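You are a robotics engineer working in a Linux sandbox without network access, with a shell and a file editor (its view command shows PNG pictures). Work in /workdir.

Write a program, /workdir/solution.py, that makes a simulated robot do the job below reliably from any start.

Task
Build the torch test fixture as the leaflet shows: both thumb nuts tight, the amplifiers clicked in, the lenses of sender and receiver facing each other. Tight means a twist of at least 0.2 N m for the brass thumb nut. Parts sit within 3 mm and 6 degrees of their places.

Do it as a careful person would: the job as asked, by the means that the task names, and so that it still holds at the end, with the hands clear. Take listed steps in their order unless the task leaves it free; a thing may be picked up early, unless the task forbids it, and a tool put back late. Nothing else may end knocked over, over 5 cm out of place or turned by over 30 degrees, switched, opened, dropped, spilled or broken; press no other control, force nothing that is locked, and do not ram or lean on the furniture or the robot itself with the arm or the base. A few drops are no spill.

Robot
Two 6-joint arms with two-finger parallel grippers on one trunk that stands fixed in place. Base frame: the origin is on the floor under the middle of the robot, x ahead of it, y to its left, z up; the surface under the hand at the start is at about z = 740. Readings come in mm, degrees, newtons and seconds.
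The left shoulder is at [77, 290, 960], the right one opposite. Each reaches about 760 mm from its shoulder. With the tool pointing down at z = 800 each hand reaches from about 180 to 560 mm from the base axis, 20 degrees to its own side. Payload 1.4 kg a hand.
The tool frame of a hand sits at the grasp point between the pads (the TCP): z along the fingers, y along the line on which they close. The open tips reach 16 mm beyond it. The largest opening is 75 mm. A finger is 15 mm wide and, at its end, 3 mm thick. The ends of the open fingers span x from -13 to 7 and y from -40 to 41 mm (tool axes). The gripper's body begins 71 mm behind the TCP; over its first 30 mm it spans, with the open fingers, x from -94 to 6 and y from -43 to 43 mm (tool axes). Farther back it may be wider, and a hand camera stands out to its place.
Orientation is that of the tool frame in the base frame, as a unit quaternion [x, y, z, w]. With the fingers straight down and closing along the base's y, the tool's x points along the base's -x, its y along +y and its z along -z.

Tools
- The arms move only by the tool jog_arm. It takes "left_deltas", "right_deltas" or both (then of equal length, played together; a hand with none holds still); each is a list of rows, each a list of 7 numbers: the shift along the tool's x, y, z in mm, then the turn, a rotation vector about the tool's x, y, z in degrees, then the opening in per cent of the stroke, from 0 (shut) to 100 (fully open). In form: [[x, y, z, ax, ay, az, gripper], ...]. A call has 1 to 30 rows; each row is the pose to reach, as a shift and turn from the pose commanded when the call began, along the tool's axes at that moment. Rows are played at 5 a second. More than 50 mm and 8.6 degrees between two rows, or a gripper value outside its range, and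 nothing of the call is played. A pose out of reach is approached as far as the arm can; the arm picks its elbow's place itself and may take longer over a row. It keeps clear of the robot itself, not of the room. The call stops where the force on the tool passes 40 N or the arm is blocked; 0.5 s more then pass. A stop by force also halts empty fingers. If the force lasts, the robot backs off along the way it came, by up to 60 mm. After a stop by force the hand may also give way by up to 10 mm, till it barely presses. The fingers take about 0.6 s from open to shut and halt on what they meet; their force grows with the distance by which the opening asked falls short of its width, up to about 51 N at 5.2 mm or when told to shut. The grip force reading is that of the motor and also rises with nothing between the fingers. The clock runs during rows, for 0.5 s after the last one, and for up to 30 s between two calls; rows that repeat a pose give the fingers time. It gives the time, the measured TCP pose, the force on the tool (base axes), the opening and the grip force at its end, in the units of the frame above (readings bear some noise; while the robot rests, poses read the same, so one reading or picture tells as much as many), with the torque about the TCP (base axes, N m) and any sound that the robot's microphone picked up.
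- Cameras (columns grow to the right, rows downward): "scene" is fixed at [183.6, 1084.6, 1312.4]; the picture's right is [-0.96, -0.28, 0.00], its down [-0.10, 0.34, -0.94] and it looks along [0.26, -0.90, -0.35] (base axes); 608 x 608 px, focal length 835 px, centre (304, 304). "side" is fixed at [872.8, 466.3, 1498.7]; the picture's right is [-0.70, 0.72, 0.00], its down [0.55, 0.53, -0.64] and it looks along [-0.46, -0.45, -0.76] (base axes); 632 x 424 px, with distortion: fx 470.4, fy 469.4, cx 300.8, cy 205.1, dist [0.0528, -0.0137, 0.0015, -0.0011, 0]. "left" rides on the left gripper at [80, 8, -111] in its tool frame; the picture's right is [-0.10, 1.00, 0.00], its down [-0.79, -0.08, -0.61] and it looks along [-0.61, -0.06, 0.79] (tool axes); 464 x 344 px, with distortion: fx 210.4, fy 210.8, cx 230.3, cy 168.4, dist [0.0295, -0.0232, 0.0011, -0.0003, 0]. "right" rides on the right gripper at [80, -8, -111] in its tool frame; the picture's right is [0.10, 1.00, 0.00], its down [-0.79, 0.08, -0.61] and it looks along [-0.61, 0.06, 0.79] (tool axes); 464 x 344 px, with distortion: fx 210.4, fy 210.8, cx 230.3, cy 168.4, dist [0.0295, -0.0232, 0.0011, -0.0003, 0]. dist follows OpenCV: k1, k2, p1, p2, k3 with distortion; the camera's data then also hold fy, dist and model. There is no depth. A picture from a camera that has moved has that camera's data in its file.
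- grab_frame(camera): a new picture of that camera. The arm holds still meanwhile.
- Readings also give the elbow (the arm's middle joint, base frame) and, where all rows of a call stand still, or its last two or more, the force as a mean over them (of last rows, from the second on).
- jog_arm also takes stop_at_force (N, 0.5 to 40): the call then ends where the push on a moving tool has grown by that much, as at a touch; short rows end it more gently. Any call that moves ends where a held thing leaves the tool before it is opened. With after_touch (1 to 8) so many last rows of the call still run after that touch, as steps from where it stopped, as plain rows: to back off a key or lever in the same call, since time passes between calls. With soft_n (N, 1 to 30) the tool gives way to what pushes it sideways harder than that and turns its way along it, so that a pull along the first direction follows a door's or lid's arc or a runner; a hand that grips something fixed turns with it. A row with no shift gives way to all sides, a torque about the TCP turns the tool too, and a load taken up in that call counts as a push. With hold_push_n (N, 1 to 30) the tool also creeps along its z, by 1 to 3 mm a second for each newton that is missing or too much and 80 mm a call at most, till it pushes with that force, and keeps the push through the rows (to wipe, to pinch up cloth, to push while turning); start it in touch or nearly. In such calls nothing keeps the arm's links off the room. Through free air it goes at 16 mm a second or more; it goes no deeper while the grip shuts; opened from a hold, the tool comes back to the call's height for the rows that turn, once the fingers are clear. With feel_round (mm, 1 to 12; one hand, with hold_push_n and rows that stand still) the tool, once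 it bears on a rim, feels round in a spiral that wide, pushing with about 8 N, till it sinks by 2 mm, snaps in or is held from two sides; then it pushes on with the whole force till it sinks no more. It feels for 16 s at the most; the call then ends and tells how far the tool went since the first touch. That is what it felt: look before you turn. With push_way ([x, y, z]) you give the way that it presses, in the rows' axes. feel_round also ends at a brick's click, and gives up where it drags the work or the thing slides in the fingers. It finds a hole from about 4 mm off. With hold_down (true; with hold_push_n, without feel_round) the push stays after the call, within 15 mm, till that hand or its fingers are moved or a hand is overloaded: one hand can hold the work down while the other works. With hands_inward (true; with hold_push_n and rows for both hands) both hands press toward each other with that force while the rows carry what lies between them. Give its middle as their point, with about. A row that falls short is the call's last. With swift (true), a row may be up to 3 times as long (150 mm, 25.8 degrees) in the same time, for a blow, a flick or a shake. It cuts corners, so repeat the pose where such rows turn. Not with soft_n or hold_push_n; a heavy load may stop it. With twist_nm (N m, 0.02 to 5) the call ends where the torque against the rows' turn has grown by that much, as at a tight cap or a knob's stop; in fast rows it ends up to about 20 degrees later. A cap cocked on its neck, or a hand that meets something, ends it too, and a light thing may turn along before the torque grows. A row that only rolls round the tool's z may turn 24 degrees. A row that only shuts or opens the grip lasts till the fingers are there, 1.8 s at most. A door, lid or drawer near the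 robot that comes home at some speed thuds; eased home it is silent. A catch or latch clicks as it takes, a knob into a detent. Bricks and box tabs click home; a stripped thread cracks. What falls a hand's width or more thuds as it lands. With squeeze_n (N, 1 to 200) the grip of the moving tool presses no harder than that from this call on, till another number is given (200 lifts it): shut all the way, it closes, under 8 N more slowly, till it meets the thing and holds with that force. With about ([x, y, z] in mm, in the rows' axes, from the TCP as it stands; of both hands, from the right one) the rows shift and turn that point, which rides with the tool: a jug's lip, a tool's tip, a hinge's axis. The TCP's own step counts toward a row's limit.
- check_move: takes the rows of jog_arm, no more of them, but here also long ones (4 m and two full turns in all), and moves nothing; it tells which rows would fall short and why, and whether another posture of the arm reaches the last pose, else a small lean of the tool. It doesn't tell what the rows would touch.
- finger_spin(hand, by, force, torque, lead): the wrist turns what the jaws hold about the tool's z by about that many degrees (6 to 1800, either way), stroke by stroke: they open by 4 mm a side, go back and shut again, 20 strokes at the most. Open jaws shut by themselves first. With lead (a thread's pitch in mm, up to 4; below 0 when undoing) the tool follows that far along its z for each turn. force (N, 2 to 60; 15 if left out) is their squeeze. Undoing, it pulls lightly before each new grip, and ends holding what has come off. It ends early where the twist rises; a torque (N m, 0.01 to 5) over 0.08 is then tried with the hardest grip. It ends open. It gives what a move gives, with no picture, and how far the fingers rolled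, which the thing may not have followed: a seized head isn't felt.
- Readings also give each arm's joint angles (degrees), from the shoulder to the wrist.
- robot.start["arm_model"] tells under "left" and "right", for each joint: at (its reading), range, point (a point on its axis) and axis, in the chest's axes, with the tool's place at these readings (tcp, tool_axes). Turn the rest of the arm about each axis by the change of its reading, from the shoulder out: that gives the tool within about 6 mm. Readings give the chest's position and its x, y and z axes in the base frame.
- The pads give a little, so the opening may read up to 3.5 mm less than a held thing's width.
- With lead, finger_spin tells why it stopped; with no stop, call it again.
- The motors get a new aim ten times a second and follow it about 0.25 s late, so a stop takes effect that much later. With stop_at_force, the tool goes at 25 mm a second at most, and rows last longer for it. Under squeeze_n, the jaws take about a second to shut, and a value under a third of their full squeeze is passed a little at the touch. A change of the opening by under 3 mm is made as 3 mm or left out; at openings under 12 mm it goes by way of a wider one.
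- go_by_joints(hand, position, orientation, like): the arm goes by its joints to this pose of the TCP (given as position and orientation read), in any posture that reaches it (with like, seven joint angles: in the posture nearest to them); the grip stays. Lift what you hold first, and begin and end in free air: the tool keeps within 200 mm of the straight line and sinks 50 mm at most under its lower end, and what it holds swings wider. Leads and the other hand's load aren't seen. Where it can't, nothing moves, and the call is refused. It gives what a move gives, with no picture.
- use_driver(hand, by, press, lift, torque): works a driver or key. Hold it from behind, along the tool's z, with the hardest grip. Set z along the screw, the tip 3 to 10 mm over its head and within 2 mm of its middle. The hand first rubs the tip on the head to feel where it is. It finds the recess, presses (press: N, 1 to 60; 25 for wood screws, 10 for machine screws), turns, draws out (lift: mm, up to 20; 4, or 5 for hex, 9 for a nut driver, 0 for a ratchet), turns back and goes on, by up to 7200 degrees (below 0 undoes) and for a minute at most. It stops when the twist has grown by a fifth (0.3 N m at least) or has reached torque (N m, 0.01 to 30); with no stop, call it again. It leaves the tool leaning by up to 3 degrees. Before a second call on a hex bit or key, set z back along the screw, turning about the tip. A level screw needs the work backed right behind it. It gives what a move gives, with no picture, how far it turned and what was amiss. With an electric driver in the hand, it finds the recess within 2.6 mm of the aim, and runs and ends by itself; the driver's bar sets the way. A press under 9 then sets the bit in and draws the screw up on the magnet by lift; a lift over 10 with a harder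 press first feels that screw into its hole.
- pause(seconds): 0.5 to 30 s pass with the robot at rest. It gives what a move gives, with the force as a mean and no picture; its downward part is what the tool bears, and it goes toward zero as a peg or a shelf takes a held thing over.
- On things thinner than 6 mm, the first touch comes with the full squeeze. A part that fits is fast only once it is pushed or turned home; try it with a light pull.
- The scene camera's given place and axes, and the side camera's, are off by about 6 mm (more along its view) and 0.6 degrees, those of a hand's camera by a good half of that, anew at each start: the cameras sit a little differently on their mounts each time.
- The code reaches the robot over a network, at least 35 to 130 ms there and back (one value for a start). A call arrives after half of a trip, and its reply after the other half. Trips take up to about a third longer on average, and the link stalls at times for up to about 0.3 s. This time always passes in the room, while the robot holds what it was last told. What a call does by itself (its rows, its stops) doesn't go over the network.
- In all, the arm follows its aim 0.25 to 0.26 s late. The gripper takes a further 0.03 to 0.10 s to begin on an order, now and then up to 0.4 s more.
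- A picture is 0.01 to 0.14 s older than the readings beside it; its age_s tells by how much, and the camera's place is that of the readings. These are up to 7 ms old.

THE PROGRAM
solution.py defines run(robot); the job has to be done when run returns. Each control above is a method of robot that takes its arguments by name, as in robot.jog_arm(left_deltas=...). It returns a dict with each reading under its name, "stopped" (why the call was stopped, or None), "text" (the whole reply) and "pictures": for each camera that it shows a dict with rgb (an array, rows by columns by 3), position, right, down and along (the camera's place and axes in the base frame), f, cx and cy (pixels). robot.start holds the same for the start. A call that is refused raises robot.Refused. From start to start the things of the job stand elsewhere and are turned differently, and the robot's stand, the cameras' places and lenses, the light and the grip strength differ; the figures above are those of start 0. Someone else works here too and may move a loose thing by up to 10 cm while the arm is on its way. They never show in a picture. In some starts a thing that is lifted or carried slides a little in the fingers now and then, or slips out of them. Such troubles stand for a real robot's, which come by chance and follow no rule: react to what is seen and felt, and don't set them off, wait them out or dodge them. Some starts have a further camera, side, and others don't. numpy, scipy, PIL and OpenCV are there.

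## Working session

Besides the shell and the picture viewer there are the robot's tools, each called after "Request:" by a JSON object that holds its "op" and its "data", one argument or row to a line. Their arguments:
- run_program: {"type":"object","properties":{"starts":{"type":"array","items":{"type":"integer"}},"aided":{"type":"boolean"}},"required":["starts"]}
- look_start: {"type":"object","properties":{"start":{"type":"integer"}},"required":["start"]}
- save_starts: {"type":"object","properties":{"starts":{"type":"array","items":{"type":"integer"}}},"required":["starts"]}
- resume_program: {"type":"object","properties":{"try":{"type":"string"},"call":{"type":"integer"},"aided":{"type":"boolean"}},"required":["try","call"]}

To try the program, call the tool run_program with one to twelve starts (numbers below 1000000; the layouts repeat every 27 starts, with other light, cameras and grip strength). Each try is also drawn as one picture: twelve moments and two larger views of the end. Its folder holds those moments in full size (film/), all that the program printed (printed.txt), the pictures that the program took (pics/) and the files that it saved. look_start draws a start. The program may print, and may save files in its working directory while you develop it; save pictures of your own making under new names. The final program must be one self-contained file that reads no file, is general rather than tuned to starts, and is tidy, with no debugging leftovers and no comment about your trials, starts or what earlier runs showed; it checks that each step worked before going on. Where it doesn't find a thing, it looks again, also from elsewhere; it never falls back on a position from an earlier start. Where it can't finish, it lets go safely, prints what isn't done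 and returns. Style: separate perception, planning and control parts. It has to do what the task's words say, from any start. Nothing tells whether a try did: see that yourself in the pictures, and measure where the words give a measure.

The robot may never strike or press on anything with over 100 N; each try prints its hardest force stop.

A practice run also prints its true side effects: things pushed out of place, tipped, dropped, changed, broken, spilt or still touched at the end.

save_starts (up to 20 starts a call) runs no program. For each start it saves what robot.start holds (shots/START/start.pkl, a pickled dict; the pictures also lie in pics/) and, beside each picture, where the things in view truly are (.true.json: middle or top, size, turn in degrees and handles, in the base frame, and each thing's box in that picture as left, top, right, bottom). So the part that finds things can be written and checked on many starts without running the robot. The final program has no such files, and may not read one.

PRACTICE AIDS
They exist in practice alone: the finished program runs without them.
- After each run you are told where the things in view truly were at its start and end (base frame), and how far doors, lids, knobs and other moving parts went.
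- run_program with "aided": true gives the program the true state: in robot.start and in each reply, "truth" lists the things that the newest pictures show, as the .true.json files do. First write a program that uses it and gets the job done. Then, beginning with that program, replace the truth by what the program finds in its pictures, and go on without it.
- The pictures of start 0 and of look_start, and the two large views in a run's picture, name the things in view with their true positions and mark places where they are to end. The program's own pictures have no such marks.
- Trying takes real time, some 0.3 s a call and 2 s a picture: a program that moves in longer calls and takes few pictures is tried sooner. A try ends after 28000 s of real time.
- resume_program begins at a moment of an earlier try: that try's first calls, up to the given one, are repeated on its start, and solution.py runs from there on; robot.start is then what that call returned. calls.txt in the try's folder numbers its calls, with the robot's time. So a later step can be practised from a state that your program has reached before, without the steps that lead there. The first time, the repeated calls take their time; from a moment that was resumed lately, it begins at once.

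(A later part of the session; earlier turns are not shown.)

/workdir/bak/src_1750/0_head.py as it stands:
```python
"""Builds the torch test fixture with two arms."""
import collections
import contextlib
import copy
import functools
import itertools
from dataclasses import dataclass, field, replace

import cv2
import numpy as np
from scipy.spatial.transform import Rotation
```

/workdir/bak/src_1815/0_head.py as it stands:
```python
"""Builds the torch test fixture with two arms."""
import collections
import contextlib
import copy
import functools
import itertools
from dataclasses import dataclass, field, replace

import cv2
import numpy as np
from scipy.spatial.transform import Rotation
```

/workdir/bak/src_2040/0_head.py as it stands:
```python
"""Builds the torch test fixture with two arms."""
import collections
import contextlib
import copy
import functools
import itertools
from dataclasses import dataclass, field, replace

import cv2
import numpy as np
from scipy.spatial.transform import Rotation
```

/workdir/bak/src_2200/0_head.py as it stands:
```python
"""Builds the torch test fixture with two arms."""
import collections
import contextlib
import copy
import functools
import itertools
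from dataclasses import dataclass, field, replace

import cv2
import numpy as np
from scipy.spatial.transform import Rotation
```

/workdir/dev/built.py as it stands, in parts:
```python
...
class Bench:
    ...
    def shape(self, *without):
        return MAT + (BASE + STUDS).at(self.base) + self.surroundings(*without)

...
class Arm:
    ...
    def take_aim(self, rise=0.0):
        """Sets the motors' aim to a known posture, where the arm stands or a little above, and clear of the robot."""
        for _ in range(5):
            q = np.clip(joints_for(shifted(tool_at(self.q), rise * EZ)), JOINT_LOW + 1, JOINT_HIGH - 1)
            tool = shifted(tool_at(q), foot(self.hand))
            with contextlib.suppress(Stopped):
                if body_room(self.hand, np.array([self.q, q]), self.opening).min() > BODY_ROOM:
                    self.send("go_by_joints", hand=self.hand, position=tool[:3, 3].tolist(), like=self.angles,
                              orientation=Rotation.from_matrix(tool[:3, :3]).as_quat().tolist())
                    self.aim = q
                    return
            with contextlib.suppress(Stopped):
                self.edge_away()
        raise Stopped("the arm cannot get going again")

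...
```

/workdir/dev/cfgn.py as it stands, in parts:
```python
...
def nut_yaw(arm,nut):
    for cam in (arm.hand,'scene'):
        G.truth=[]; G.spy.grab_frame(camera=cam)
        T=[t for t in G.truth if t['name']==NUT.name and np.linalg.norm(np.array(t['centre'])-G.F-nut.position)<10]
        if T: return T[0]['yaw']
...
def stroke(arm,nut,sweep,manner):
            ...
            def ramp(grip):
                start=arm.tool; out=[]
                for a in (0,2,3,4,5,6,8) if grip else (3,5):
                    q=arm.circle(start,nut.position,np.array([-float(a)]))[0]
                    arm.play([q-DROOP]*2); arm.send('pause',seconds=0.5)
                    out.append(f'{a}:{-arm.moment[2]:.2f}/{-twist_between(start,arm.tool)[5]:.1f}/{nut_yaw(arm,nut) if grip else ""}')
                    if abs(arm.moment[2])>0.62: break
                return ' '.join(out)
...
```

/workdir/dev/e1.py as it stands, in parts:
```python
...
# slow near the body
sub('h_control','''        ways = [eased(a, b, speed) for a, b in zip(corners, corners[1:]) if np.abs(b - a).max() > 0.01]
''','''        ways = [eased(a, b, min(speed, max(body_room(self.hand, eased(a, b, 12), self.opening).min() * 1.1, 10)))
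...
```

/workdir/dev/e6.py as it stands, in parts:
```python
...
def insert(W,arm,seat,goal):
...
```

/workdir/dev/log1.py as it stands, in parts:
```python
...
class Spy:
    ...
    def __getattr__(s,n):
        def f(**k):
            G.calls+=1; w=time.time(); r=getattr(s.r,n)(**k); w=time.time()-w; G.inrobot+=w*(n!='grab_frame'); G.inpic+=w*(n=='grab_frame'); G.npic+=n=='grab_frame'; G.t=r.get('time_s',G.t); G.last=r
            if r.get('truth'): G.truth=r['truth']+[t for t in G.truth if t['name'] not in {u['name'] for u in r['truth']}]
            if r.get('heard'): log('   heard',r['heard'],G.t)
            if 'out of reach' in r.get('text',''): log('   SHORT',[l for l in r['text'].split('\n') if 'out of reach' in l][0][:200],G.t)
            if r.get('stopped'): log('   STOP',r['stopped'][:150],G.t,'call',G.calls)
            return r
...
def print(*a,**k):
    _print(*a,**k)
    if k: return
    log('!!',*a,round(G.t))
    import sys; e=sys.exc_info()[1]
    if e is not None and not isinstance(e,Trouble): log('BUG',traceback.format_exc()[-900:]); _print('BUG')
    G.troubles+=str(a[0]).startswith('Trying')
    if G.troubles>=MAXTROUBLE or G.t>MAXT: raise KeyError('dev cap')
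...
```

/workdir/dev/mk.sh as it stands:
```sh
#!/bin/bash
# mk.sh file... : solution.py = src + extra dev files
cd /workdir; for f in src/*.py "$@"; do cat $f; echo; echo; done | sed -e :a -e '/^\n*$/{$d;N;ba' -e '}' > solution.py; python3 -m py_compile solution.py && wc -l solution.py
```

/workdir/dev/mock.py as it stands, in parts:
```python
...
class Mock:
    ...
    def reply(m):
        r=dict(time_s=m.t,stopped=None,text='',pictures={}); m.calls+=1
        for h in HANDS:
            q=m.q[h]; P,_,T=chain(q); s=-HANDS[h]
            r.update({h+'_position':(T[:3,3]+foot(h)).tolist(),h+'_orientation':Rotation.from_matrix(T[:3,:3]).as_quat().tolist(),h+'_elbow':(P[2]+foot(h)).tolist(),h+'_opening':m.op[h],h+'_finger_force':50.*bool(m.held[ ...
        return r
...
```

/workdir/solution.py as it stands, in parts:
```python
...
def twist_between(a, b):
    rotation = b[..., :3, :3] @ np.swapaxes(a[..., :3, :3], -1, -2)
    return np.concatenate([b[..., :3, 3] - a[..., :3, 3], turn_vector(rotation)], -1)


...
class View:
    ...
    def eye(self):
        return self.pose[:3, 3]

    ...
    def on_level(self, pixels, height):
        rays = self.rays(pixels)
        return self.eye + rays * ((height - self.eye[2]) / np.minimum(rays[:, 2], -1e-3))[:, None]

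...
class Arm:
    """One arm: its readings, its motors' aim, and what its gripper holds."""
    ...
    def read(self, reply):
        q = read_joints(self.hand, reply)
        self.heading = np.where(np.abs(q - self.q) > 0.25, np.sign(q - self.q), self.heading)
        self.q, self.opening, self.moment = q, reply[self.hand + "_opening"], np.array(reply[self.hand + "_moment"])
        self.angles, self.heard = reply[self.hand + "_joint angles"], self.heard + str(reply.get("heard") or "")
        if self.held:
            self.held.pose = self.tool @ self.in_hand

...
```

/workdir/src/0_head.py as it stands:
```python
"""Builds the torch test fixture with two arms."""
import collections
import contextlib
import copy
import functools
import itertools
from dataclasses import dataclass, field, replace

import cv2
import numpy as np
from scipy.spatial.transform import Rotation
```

```bash
cd /workdir && grep -n -B3 -A3 go_by_joints runs/037_start316/calls.txt | awk -F'[-:]' '{print $2}' | tr '\n' ';' | sed 's/;;/\n/g' | sed 's/ s / /g; s/_arm//g; s/grab_frame/pic/g; s/go_by_joints/GO/g'; ls runs/037_start316/film; ls runs/037_start316/pics | grep png | sort -n | tr '\n' ' ' | head -c 4500
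```

```text
1 0.8 GO;2 3.5 jog;3 4.3 GO;4 7.0 jog;5 7.1 pic;6 12.7 pic
429 907.1 jog;430 912.5 jog;431 913.6 jog;432 914.4 GO;433 916.1 jog;434 916.2 pic;435 916.2 pic
449 934.8 jog;450 936.6 jog;451 938.1 jog;452 938.9 GO;453 940.7 jog;454 942.0 jog;455 943.1 jog;456 946.6 jog;457 948.2 jog;458 949.0 GO;459 950.7 jog;460 950.8 pic;461 950.9 pic
496 1003.5 pause;497 1003.5 pic;498 1010.1 jog;499 1010.9 GO;500 1015.9 jog;501 1016.0 pic;502 1016.0 pic
610 1323.5 jog;611 1325.6 jog;612 1326.8 jog;613 1327.5 GO;614 1329.9 jog;615 1331.2 jog;616 1332.4 jog;617 1333.5 jog;618 1334.6 jog;619 1335.4 GO;620 1337.2 jog;621 1337.2 pic;622 1337.3 pic
632 1345.9 jog;633 1350.5 jog;634 1351.7 jog;635 1352.5 GO;636 1354.2 jog;637 1354.3 pic;638 1354.3 pic
723 1492.3 jog;724 1493.3 pause;725 1494.4 pause;726 1495.2 GO;727 1496.9 jog;728 1499.8 jog;729 1502.7 jog;730 1503.7 jog;731 1504.5 GO;732 1506.5 jog;733 1512.6 jog;734 1512.7 pic
830 1654.4 pause;831 1654.5 pic;832 1661.9 jog;833 1662.6 GO;834 1667.8 jog;835 1667.8 pic;836 1668.0 pic;00_0s.png
01_467s.png
02_916s.png
03_1368s.png
04_1645s.png
05_1829s.png
06_1912s.png
07_2019s.png
08_2134s.png
09_2247s.png
10_2287s.png
11_2309s.png
000_left.png 000_right.png 000_scene.png 000_side.png 006_scene.png 007_scene.png 008_side.png 012_left.png 016_left.png 020_left.png 023_left.png 027_left.png 031_left.png 036_left.png 041_left.png 046_right.png 051_right.png 055_right.png 060_right.png 065_right.png 070_right.png 074_right.png 079_right.png 084_right.png 088_right.png 093_right.png 096_scene.png 097_side.png 100_right.png 109_right.png 111_scene.png 112_side.png 114_right.png 127_scene.png 128_side.png 131_right.png 135_scene.png 136_side.png 139_left.png 146_left.png 149_scene.png 150_side.png 152_left.png 163_scene.png 164_side.png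 166_left.png 168_scene.png 169_side.png 172_left.png 179_left.png 182_scene.png 183_side.png 185_left.png 198_scene.png 199_side.png 201_left.png 204_scene.png 205_side.png 208_right.png 212_scene.png 213_side.png 216_left.png 219_scene.png 220_side.png 223_right.png 225_scene.png 226_side.png 229_right.png 238_right.png 241_scene.png 242_side.png 244_right.png 267_scene.png 268_side.png 270_right.png 272_scene.png 273_side.png 276_right.png 284_right.png 286_scene.png 287_side.png 289_right.png 300_scene.png 301_side.png 304_right.png 307_scene.png 308_side.png 311_left.png 319_left.png 321_scene.png 322_side.png 324_left.png 336_scene.png 337_side.png 339_left.png 341_scene.png 342_side.png 344_left.png 405_scene.png 406_side.png 408_left.png 411_scene.png 412_side.png 415_left.png 471_scene.png 472_side.png 474_left.png 476_scene.png 477_side.png 480_left.png 497_scene.png 498_side.png 500_left.png 502_scene.png 503_side.png 506_left.png 514_left.png 516_scene.png 517_side.png 519_left.png 531_scene.png 532_side.png 534_left.png 538_scene.png 539_side.png 542_right.png 597_scene.png 598_side.png 601_right.png 603_scene.png 604_side.png 607_right.png 662_scene.png 663_side.png 665_right.png 667_scene.png 668_side.png 670_right.png 678_scene.png 679_side.png 681_right.png 684_scene.png 685_side.png 687_right.png 695_right.png 698_scene.png 699_side.png 702_right.png 709_scene.png 710_side.png 712_right.png 714_scene.png 715_side.png 718_right.png 727_right.png 729_scene.png 730_side.png 733_right.png 751_scene.png 752_side.png 755_right.png 775_scene.png 776_side.png 778_right.png 786_scene.png 787_side.png 790_right.png 792_scene.png 793_side.png 795_right.png 803_right.png 805_scene.png 806_side.png 809_right.png 837_scene.png 838_side.png 840_right.png 844_right.png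 846_scene.png 847_side.png 849_right.png 858_right.png 861_scene.png 862_side.png 864_right.png 869_scene.png 870_side.png 872_right.png 876_scene.png 877_side.png 879_left.png 886_left.png 889_scene.png 890_side.png 893_left.png 900_scene.png 901_side.png 903_left.png 906_scene.png 907_side.png 910_right.png 916_right.png 918_scene.png 919_side.png 922_right.png 944_scene.png 945_side.png 947_right.png 974_scene.png 975_side.png 977_right.png 980_right.png 983_right.png 987_right.png 989_scene.png 990_side.png 992_right.png 999_right.png 1002_scene.png 1003_side.png 1006_right.png 1017_scene.png 1018_side.png 1020_right.png 1023_scene.png 1024_side.png 1026_left.png 1035_left.png 1037_scene.png 1038_side.png 1040_left.png 1050_scene.png 1051_side.png 1053_left.png 1056_scene.png 1057_side.png 1060_right.png 1069_right.png 1071_scene.png 1072_side.png 1074_right.png 1084_scene.png 1085_side.png 1087_right.png 1089_scene.png 1090_side.png 1093_right.png 1103_right.png 1105_scene.png 1106_side.png 1109_right.png 1120_scene.png 1121_side.png 1123_right.png 1125_scene.png 1126_side.png 1129_right.png 1133_right.png 1137_right.png 1141_right.png 1144_scene.png 1145_side.png 1148_right.png 1155_right.png 1158_scene.png 1159_side.png 1162_right.png 1164_scene.png 1165_side.png 1168_right.png 1189_scene.png 1190_side.png 1192_right.png 1195_scene.png 1196_side.png 1199_right.png 1207_right.png 1209_scene.png 1210_side.png 1213_right.png 1221_scene.png 1222_side.png 1224_right.png 1228_right.png 1230_scene.png 1231_side.png 1233_right.png 1240_right.png 1243_scene.png 1244_side.png 1246_right.png 1255_scene.png 1256_side.png 1258_right.png 1261_right.png 1262_scene.png 1263_side.png 1266_right.png 1267_scene.png 1268_side.png 
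```

```bash
cd /workdir && sed -n 708,740p runs/037_start316/calls.txt | tr '\n' ';'; python3 - <<'E'
import cv2,numpy as np
d='runs/037_start316/pics/'
T=[]
for n in ['718_right','727_right','733_right','755_right','729_scene','730_side','751_scene','752_side']:
    im=cv2.imread(d+n+'.png'); im=cv2.resize(im,(500,int(500*im.shape[0]/im.shape[1])))
    t=np.zeros((500,500,3),np.uint8); t[:min(500,im.shape[0])]=im[:500]; cv2.putText(t,n,(5,25),0,0.8,(0,0,255),2); T.append(t)
cv2.imwrite('v/t1.png',np.vstack([np.hstack(T[:4])[:380],np.hstack(T[4:])]))
E
```

```text
708 1469.3 s jog_arm;709 1471.2 s jog_arm;710 1471.2 s grab_frame;711 1471.3 s grab_frame;712 1472.4 s pause;713 1473.4 s pause;714 1473.5 s grab_frame;715 1476.8 s jog_arm;716 1478.1 s jog_arm;717 1479.5 s jog_arm;718 1482.4 s jog_arm;719 1485.3 s jog_arm;720 1488.0 s jog_arm;721 1489.0 s jog_arm;722 1490.5 s jog_arm;723 1492.3 s jog_arm;724 1493.3 s pause;725 1494.4 s pause;726 1495.2 s go_by_joints;727 1496.9 s jog_arm;728 1499.8 s jog_arm;729 1502.7 s jog_arm;730 1503.7 s jog_arm;731 1504.5 s go_by_joints;732 1506.5 s jog_arm;733 1512.6 s jog_arm;734 1512.7 s grab_frame;735 1512.7 s grab_frame;736 1513.8 s pause;737 1513.9 s grab_frame;738 1515.4 s jog_arm;739 1517.0 s jog_arm;740 1519.1 s jog_arm;
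```

View /workdir/v/t1.png

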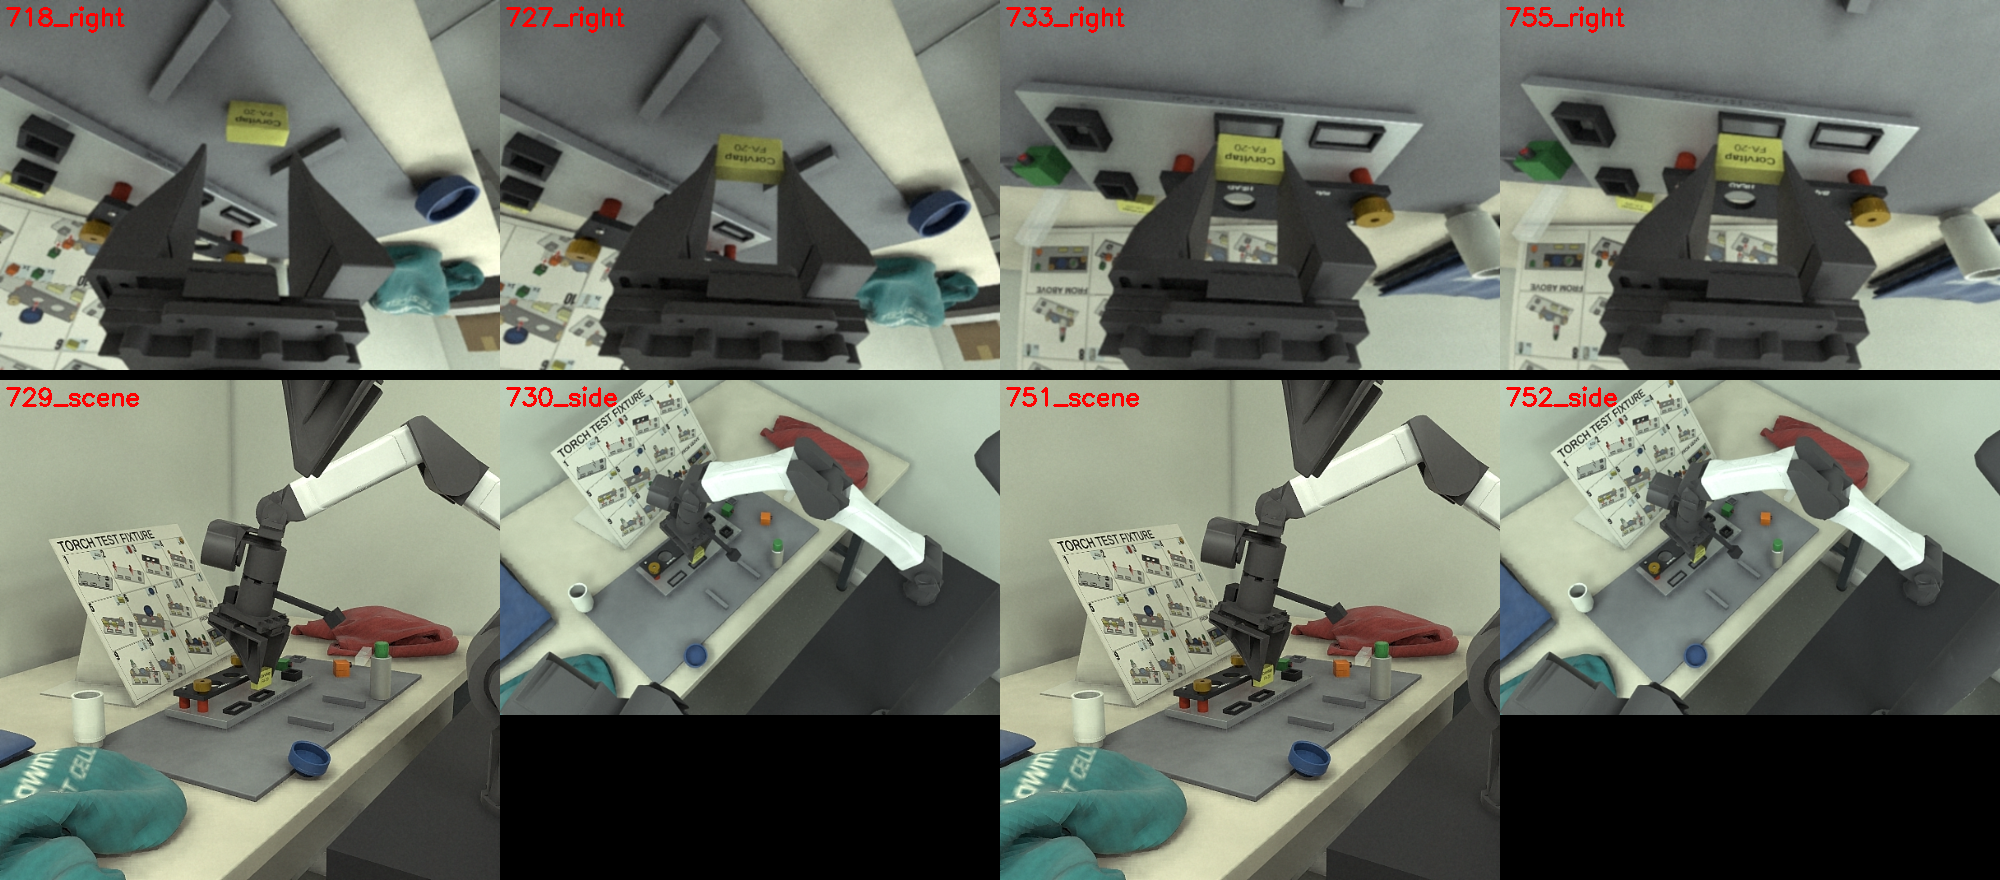

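```bash
cd /workdir && (python3 -m pyflakes solution.py 2>&1 | head); python3 - <<'E'
import ast,re,collections
s=open('/workdir/solution.py').read(); t=ast.parse(s)
words=collections.Counter(re.findall(r'[A-Za-z_]\w*',s))
defs=set()
for n in ast.walk(t):
    if isinstance(n,(ast.FunctionDef,ast.ClassDef)): defs.add(n.name)
    if isinstance(n,ast.Name) and isinstance(n.ctx,ast.Store): defs.add(n.id)
    if isinstance(n,ast.Attribute) and isinstance(n.ctx,ast.Store): defs.add(n.attr)
    if isinstance(n,ast.arg): defs.add(n.arg)
    if isinstance(n,ast.alias): defs.add((n.asname or n.name).split('.')[-1])
print('used once:',sorted(d for d in defs if words[d]==1))
E
grep -n "#" solution.py | grep -v -e "-----" ; grep -n -A2 '^$' solution.py | python3 -c "
import sys
s=open('/workdir/solution.py').read().split('\n')
print([i+1 for i in range(len(s)-2) if s[i]==s[i+1]==s[i+2]==''])"; tail -c 80 src/0_head.py | cat -A | tail -3
```

```text
python3.13: No module named pyflakes
used once: ['__getitem__', 'moment', 'on_level', 'run']
16:# Geometry: poses, solids and rays (mm and degrees)
259:# The things of the job, in the fixture's frame: origin under the middle of the base, x away from the robot
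297:ROBOT_STAND = union([box(60, 0, 200, 860, 795, 855, "room"), cylinder(0, 0, 32, 855, 1600, "room")]  # in the base frame
442:# The arm: six joints (yaw, shoulder, elbow, pitch, sway, roll), the same way round for both hands
539:FINGER = finger_balls([(-58, -86, 23), (16, -8, 3)], 6)  # with the hollow behind its curved back
540:FINGERTIP = finger_balls([(-30, -26, 15), (-15, -17, 9), (0, -12, 5), (16, -8, 3)], 4)[:28]  # as it looks
564:WRIST_MOTORS = np.array([(-62, 0, 2, 41), (-60, 0, -22, 38), (0, 0, -74, 48)], float)  # balls on the wrist's link
577:HULL = np.r_[HALF_HULL, HALF_HULL * (1, -1, 1, 1, -1),  # balls as x, y, z, radius, and the finger that they move with
678:# Perception: pictures and the edges of known solids in them
950:TIP_BLUR = np.array([0.3, 0.0, 2.4])  # the thin, rounded tips look this much shorter than they are
974:# Perception: finding the parts and the leaflet
977:             green=(114, 32, 0.14), blue=(222, 18, 0.22))  # hue, its spread, least saturation
978:PALLORS = dict(glass=(45, 0.06), steel=(91, 0.06), white=(121, 0.25))  # window in pixels, least brightness over the mat
1233:                   + [about(1, 48)] * (kind in (NUT, NEST)))  # against the leaflet, or on both of its rims
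1253:        if self.kind is NUT:  # its patch of colour is too round to show which way it points
1308:# Perception: the bench, the cameras and the parts in their pictures
1564:# Planning: grasps, regrasps and ways through the air
1570:           (0, 260), (130, 260))  # how far a way rises, and how far it draws in toward the arm's foot
1918:# Control: moving a soft arm with sticky joints
2143:# Control: getting about over the bench and looking for things
2325:# Control: picking, placing, fitting and fastening
2331:Stroke = collections.namedtuple("Stroke", "squeeze sweep pace twist")  # N, degrees at most, degrees a row, N m
2550:        return seat.kind is not NUT or depth < travel + 4  # a nut that meets no thread is upside down
2646:# The job: the leaflet's steps in their order
2649:SETBACKS = (Trouble, ValueError, cv2.error)  # a fit to a poor view can fail in its arithmetic
[12]
import numpy as np$
from scipy.spatial.transform import Rotation$
$
```

```bash
cd /workdir && cat src/i_workplace.py
```

```text
# ----------------------------------------------------------------------------
# Control: getting about over the bench and looking for things
# ----------------------------------------------------------------------------
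PARKED, OVERLOOK = np.array([15.0, -35, 100, 80, 0, 0]), np.array([-35.0, 5, 95, 75, 0, -10])
SURVEY = ((-40, 60), (-190, 60), (-190, 200), (-120, 330), (40, 330), (110, 200), (110, 60), (-60, 200))
UNSEEN = box(0, 0, 700, 1100, TABLE_TOP, TALLEST_LOOSE, "room")
LEAFLET_ZONE = box(270, 0, 300, 600, TABLE_TOP, 1000, "room")


class Workplace:
    """The bench, the arms and the eyes together. One arm works at a time, while the other is folded away."""

    def __init__(self, robot):
        self.bench, self.arms = Bench(), [Arm(robot, hand) for hand in HANDS]
        self.arms[0].partner, self.arms[1].partner = self.arms[::-1]
        self.eyes, self.keep_out = Eyes(robot, self.bench, self.arms), [UNSEEN, LEAFLET_ZONE]

    def scene(self, arm):
        """All that an arm has to keep clear of."""
        folded = apply(arm.partner.calibration.stand, tool_at(self.parked(arm.partner))[:3, 3])
        partner = cylinder(*folded[:2], 220, folded[2] - 30, 1400, "room")
        return union([self.bench.shape(arm.held), partner] + self.keep_out)

    @staticmethod
    def parked(arm):
        return PARKED * (HANDS[arm.hand], 1, 1, 1, 1, 1)

    def is_parked(self, arm):
        return np.abs(arm.q - self.parked(arm)).max() < 8

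    def park(self, arm):
        if not self.is_parked(arm):
            self.travel(arm, self.parked(arm))

    def travel(self, arm, posture, opening=None):
        self.park(arm.partner)
        corners = plan_way(arm, posture, self.scene(arm), opening)
        if corners is None:
            arm.mishaps.append(posture)
            raise Trouble("there is no clear way")
        arm.glide(corners, 26 if arm.held else 34, opening)

    def withdraw(self, arm):
        """Lifts a hand clear of what is round it."""
        arm.glide([plan_hover(arm, arm.tool, self.scene(arm))], 10)

    def back_off(self):
        """Gets the hands clear, as far as can be, after a move that was cut short."""
        for arm in self.arms:
            with contextlib.suppress(Stopped):
                if arm.aim is None and not self.is_parked(arm):
                    arm.take_aim(20)
                if not self.is_parked(arm):
                    self.withdraw(arm)

    def face(self, point, distance, earlier=(), arms=None):
        """Brings a hand's camera to a new view of a point, and returns that arm; None if no view can be had."""
        unseen = [UNSEEN] * any(part.lost and part.kind.radius > 30 for part in self.bench.parts)
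        sights, plans = [unit(point - view.eye) for view in earlier if view.camera in HANDS], []
        for arm in arms or self.arms:
            cost, posture = plan_view(arm, point, distance, self.bench.shape(*self.bench.parts),
                                      union([self.scene(arm)] + unseen), sights)
            plans.append((cost + 0.7 * self.is_parked(arm), arm, posture))
        _, arm, posture = min(plans, key=lambda plan: plan[0])
        if posture is None:
            return None
        try:
            self.travel(arm, posture, FULL_OPENING)
        except Trouble:
            self.back_off()
            return None
        return arm

    def views_of(self, point, distance, count):
        """Views of a point from several sides, and those from the cameras of the room."""
        views = []
        for _ in range(count):
            arm = self.face(point, distance, views)
            views += [self.eyes.look(arm.hand)] if arm else []
        return views + [self.eyes.look(camera) for camera in self.eyes.fixed]

    def survey(self, arm, take, earlier=()):
        """Views of an arm's half of the bench."""
        views = []
        for x, y in SURVEY:
            point = np.array([x, y * HANDS[arm.hand], MAT_TOP + 15])
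            if self.face(point, 255, views[-2:] + sharpest(earlier, point, 2), [arm]):
                views.append(take(arm.hand))
        return views

    def find_fixture(self):
        """The fixture's pose in the base frame, as the cameras of the room show it, or else those of the hands."""
        for camera in self.eyes.room_cameras + list(HANDS):
            arm = self.eyes.arms.get(camera)
            if arm:
                arm.glide([OVERLOOK * (HANDS[camera], 1, 1, 1, 1, 1)])
            fixture = self.eyes.find_fixture(camera)
            if arm:
                arm.glide([self.parked(arm)])
            if fixture is not None:
                return fixture
        raise Trouble("the fixture's base is not in sight")

    def set_up(self):
        """Finds the fixture, learns the errors of arms and cameras, and takes stock of all on the bench."""
        for arm in self.arms:
            arm.glide([self.parked(arm)], 40, FULL_OPENING)
        fixture = self.find_fixture()
        for arm in self.arms:
            arm.calibration.first_stand = inverse(fixture) @ pose(foot(arm.hand))
        self.bench.obstacles.append(ROBOT_STAND.at(inverse(fixture)))
        views = self.eyes.calibrate_room_cameras(fixture)
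        for arm in self.arms:
            own = self.survey(arm, self.eyes.grab)
            if not self.eyes.calibrate(arm, own):
                own += self.survey(arm, self.eyes.grab, own)
                if not self.eyes.calibrate(arm, own):
                    raise Trouble(f"the {arm.hand} hand's camera does not make out the fixture")
            views += own
        self.bench.obstacles.append(find_leaflet(views))
        self.keep_out = []
        self.eyes.take_stock(views)
        for part in self.bench.parts:
            try:
                if part.lost or part.belief < SURE_BELIEF and not self.confirm(part):
                    self.find(part, views)
            except Trouble:
                self.back_off()

    def study(self, part, count):
        """Takes close views of a part from new sides, until it is sure how it lies; False if it is not there."""
        views, sighting = [], None
        for _ in range(count):
            arm = self.face(part.position, 150, views + sharpest(part.views, part.position, 1))
            views += [self.eyes.look(arm.hand)] if arm else []
            sighting = self.eyes.sight(part, views)
            if sighting and sighting.belief > SURE_BELIEF and sighting.lead > CLEAR_LEAD:
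                break
        if sighting and sighting.belief > LEAST_BELIEF:
            part.accept(sighting)
        return bool(sighting) and sighting.belief > LEAST_BELIEF

    def confirm(self, part):
        """Whether a closer look bears out a doubtful sighting."""
        if not self.study(part, 3) or part.belief < part.bar:
            part.lose()
        return not part.lost

    def searches(self, part, views):
        """Sets of views, each with the area to search in: those at hand or round a part's last place, then new ones."""
        if views:
            yield views, BENCH_AREA
        elif part.pose is not None:
            middle = np.r_[part.position[:2], MAT_TOP]
            yield self.views_of(middle, 260, 3), middle[:2] + np.array([[-135], [135]])
        views = [view for arm in self.arms for view in self.survey(arm, self.eyes.look, views)]
        self.park(self.arms[1])
        yield views + [self.eyes.look(camera) for camera in self.eyes.fixed], BENCH_AREA + [[-30], [30]]

    def find(self, part, views=()):
        """Whether a lost part can be found; where it shows nowhere well, the best faint sighting has to do."""
        faint = []
        for views, area in self.searches(part, views):
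            for sighting in Finder(views, self.bench.shape(), part.kind).search(area)[:3]:
                if sighting.belief > LEAST_BELIEF - 0.1:
                    part.accept(sighting)
                    if self.study(part, 3):
                        if part.belief > FAIR_BELIEF:
                            return True
                        faint.append((part.belief, part.pose))
                    part.lose()
        if faint:
            (part.belief, part.pose), part.bar, part.lost = max(faint, key=lambda seen: seen[0]), LEAST_BELIEF, False
        return bool(faint)

    def look_for_another(self, part):
        """Gives up a sighting that leads to no hold, if the bench clearly shows such a part somewhere else."""
        other, part.misses = Part(part.kind), 0
        if self.find(other) and other.belief > SURE_BELIEF:
            self.bench.parts[self.bench.parts.index(part)] = other
```

```bash
cd /workdir && grep -n "on_level\|self.moment" solution.py; grep -n "def on_level" -B3 -A8 solution.py; grep -ln "on_level" src/* dev/*.py; grep -n "moment" dev/log1.py dev/cfgn.py | cut -c1-140
```

```text
734:    def on_level(self, pixels, height):
1958:        self.q, self.opening, self.moment = q, reply[self.hand + "_opening"], np.array(reply[self.hand + "_moment"])
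731-        flat = cv2.undistortPoints(np.asarray(pixels, float).reshape(-1, 1, 2), matrix, self.lens)[:, 0]
732-        return unit(np.c_[flat, np.ones(len(flat))]) @ self.pose[:3, :3].T
733-
734:    def on_level(self, pixels, height):
735-        rays = self.rays(pixels)
736-        return self.eye + rays * ((height - self.eye[2]) / np.minimum(rays[:, 2], -1e-3))[:, None]
737-
738-    def shows(self, pixels, border=2):
739-        """Whether pixels lie in the picture and clear of the camera's own gripper."""
740-        u, v = np.round(pixels[..., 0]).astype(int), np.round(pixels[..., 1]).astype(int)
741-        inside = (u >= border) & (v >= border) & (u < self.width - border) & (v < self.height - border)
742-        return inside & (self.free[np.clip(v, 0, self.height - 1), np.clip(u, 0, self.width - 1)] > 0)
src/d_vision.py
dev/built.py
dev/log1.py:83:def let_go(arm,opening): G.end=(arm.moment.copy(),arm.opening,arm.tool,(arm.aim-arm.q) if arm.aim is not None else None)
dev/cfgn.py:22:                    out.append(f'{a}:{-arm.moment[2]:.2f}/{-twist_between(start,arm.tool)[5]:.1f}/{nut_yaw(arm,nut) if grip e
dev/cfgn.py:23:                    if abs(arm.moment[2])>0.62: break
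```

```bash
cd /workdir && python3 - <<'E'
import re
def sub(f,a,b):
    p=f'src/{f}.py'; s=open(p).read(); assert s.count(a)==1,(f,a); open(p,'w').write(s.replace(a,b))
sub('d_vision','''    def on_level(self, pixels, height):
        rays = self.rays(pixels)
        return self.eye + rays * ((height - self.eye[2]) / np.minimum(rays[:, 2], -1e-3))[:, None]

''','')
sub('h_control','''self.q, self.opening, self.moment = q, reply[self.hand + "_opening"], np.array(reply[self.hand + "_moment"])''','''self.q, self.opening = q, reply[self.hand + "_opening"]''')
s=open('src/0_head.py').read().rstrip('\n')+'\n'; open('src/0_head.py','w').write(s)
s=open('dev/log1.py').read()
s+='''
_read=Arm.read
def read_moment(arm,reply):
    _read(arm,reply); arm.moment=np.array(reply[arm.hand+'_moment'])
Arm.read=read_moment
'''
open('dev/log1.py','w').write(s)
s=open('dev/cfgn.py').read()
s=s.replace("start=arm.tool; out=[]","start=arm.tool; out=[]; yaws=[]")
s=s.replace("(0,2,3,4,5,6,8) if grip","(0,2,3,4,5,6,8,11,14,17,20,23,26,29) if grip")
s=s.replace("""out.append(f'{a}:{-arm.moment[2]:.2f}/{-twist_between(start,arm.tool)[5]:.1f}/{nut_yaw(arm,nut) if grip else ""}')""",
"""yaws.append(nut_yaw(arm,nut) if grip else None)
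                    out.append(f'{a}:{-arm.moment[2]:.2f}/{-twist_between(start,arm.tool)[5]:.1f}/{yaws[-1]}')
                    if grip and yaws[0] is not None and yaws[-1] is not None and 2<=(yaws[0]-yaws[-1])%360<180: break""")
open('dev/cfgn.py','w').write(s)
E
tail -25 dev/log1.py | cut -c1-200; sed -n 14,32p dev/cfgn.py; dev/mk.sh && cp solution.py bak/solution_2315.py && cp -r src bak/src_2315 && diff bak/solution_2200.py solution.py; dev/mk.sh dev/log1.py dev/cfgn.py && cd /tmp && mkdir -p imp && cd imp && python3 -c "
import sys; sys.path.insert(0,'/workdir'); import solution; print('import ok')"
```

```text
Job.work_on=work_on
_run=run; _init=Job.__init__
def init(s,r):
    _init(s,r); G.job=s; G.spy=r
    if SEATS is not None: s.seats=[s.seats[i] for i in SEATS]
Job.__init__=init
_print=print
def print(*a,**k):
    _print(*a,**k)
    if k: return
    log('!!',*a,round(G.t))
    import sys; e=sys.exc_info()[1]
    if e is not None and not isinstance(e,Trouble): log('BUG',traceback.format_exc()[-900:]); _print('BUG')
    G.troubles+=str(a[0]).startswith('Trying')
    if G.troubles>=MAXTROUBLE or G.t>MAXT: raise KeyError('dev cap')
def run(robot):
    t=time.process_time()
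    try: _run(Spy(robot))
    except Exception as e: log(traceback.format_exc()[-900:] if 'dev cap' not in str(e) else 'CAP'); _print('CRASH' if 'dev cap' not in str(e) else 'CAP')
    pickle.dump(G.moves,open('moves.pkl','wb')); log('END',G.t,'calls',G.calls,clocks())

_read=Arm.read
def read_moment(arm,reply):
    _read(arm,reply); arm.moment=np.array(reply[arm.hand+'_moment'])
Arm.read=read_moment
    if last:
        try:
            arm.take_aim(); arm.relax()
            def ramp(grip):
                start=arm.tool; out=[]; yaws=[]
                for a in (0,2,3,4,5,6,8,11,14,17,20,23,26,29) if grip else (3,5):
                    q=arm.circle(start,nut.position,np.array([-float(a)]))[0]
                    arm.play([q-DROOP]*2); arm.send('pause',seconds=0.5)
                    yaws.append(nut_yaw(arm,nut) if grip else None)
                    out.append(f'{a}:{-arm.moment[2]:.2f}/{-twist_between(start,arm.tool)[5]:.1f}/{yaws[-1]}')
                    if grip and yaws[0] is not None and yaws[-1] is not None and 2<=(yaws[0]-yaws[-1])%360<180: break
                    if abs(arm.moment[2])>0.62: break
                return ' '.join(out)
            arm.set_grip(0,FULL_SQUEEZE); log('   PROBE op',arm.opening,'tilt',round(tilt_of(arm.tool)),ramp(True))
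            arm.let_go(opening); log('   then',nut_yaw(arm,nut)); log('   FREE',ramp(False))
        except Stopped as e:
            log('   probe stopped',str(e)[:60]); arm.let_go(opening)
    return r
Hands.stroke=staticmethod(stroke)
2758 solution.py
14d13
< 
734,737d732
<     def on_level(self, pixels, height):
<         rays = self.rays(pixels)
<         return self.eye + rays * ((height - self.eye[2]) / np.minimum(rays[:, 2], -1e-3))[:, None]
< 
1958c1953
<         self.q, self.opening, self.moment = q, reply[self.hand + "_opening"], np.array(reply[self.hand + "_moment"])
---
>         self.q, self.opening = q, reply[self.hand + "_opening"]
2945 solution.py
import ok
```

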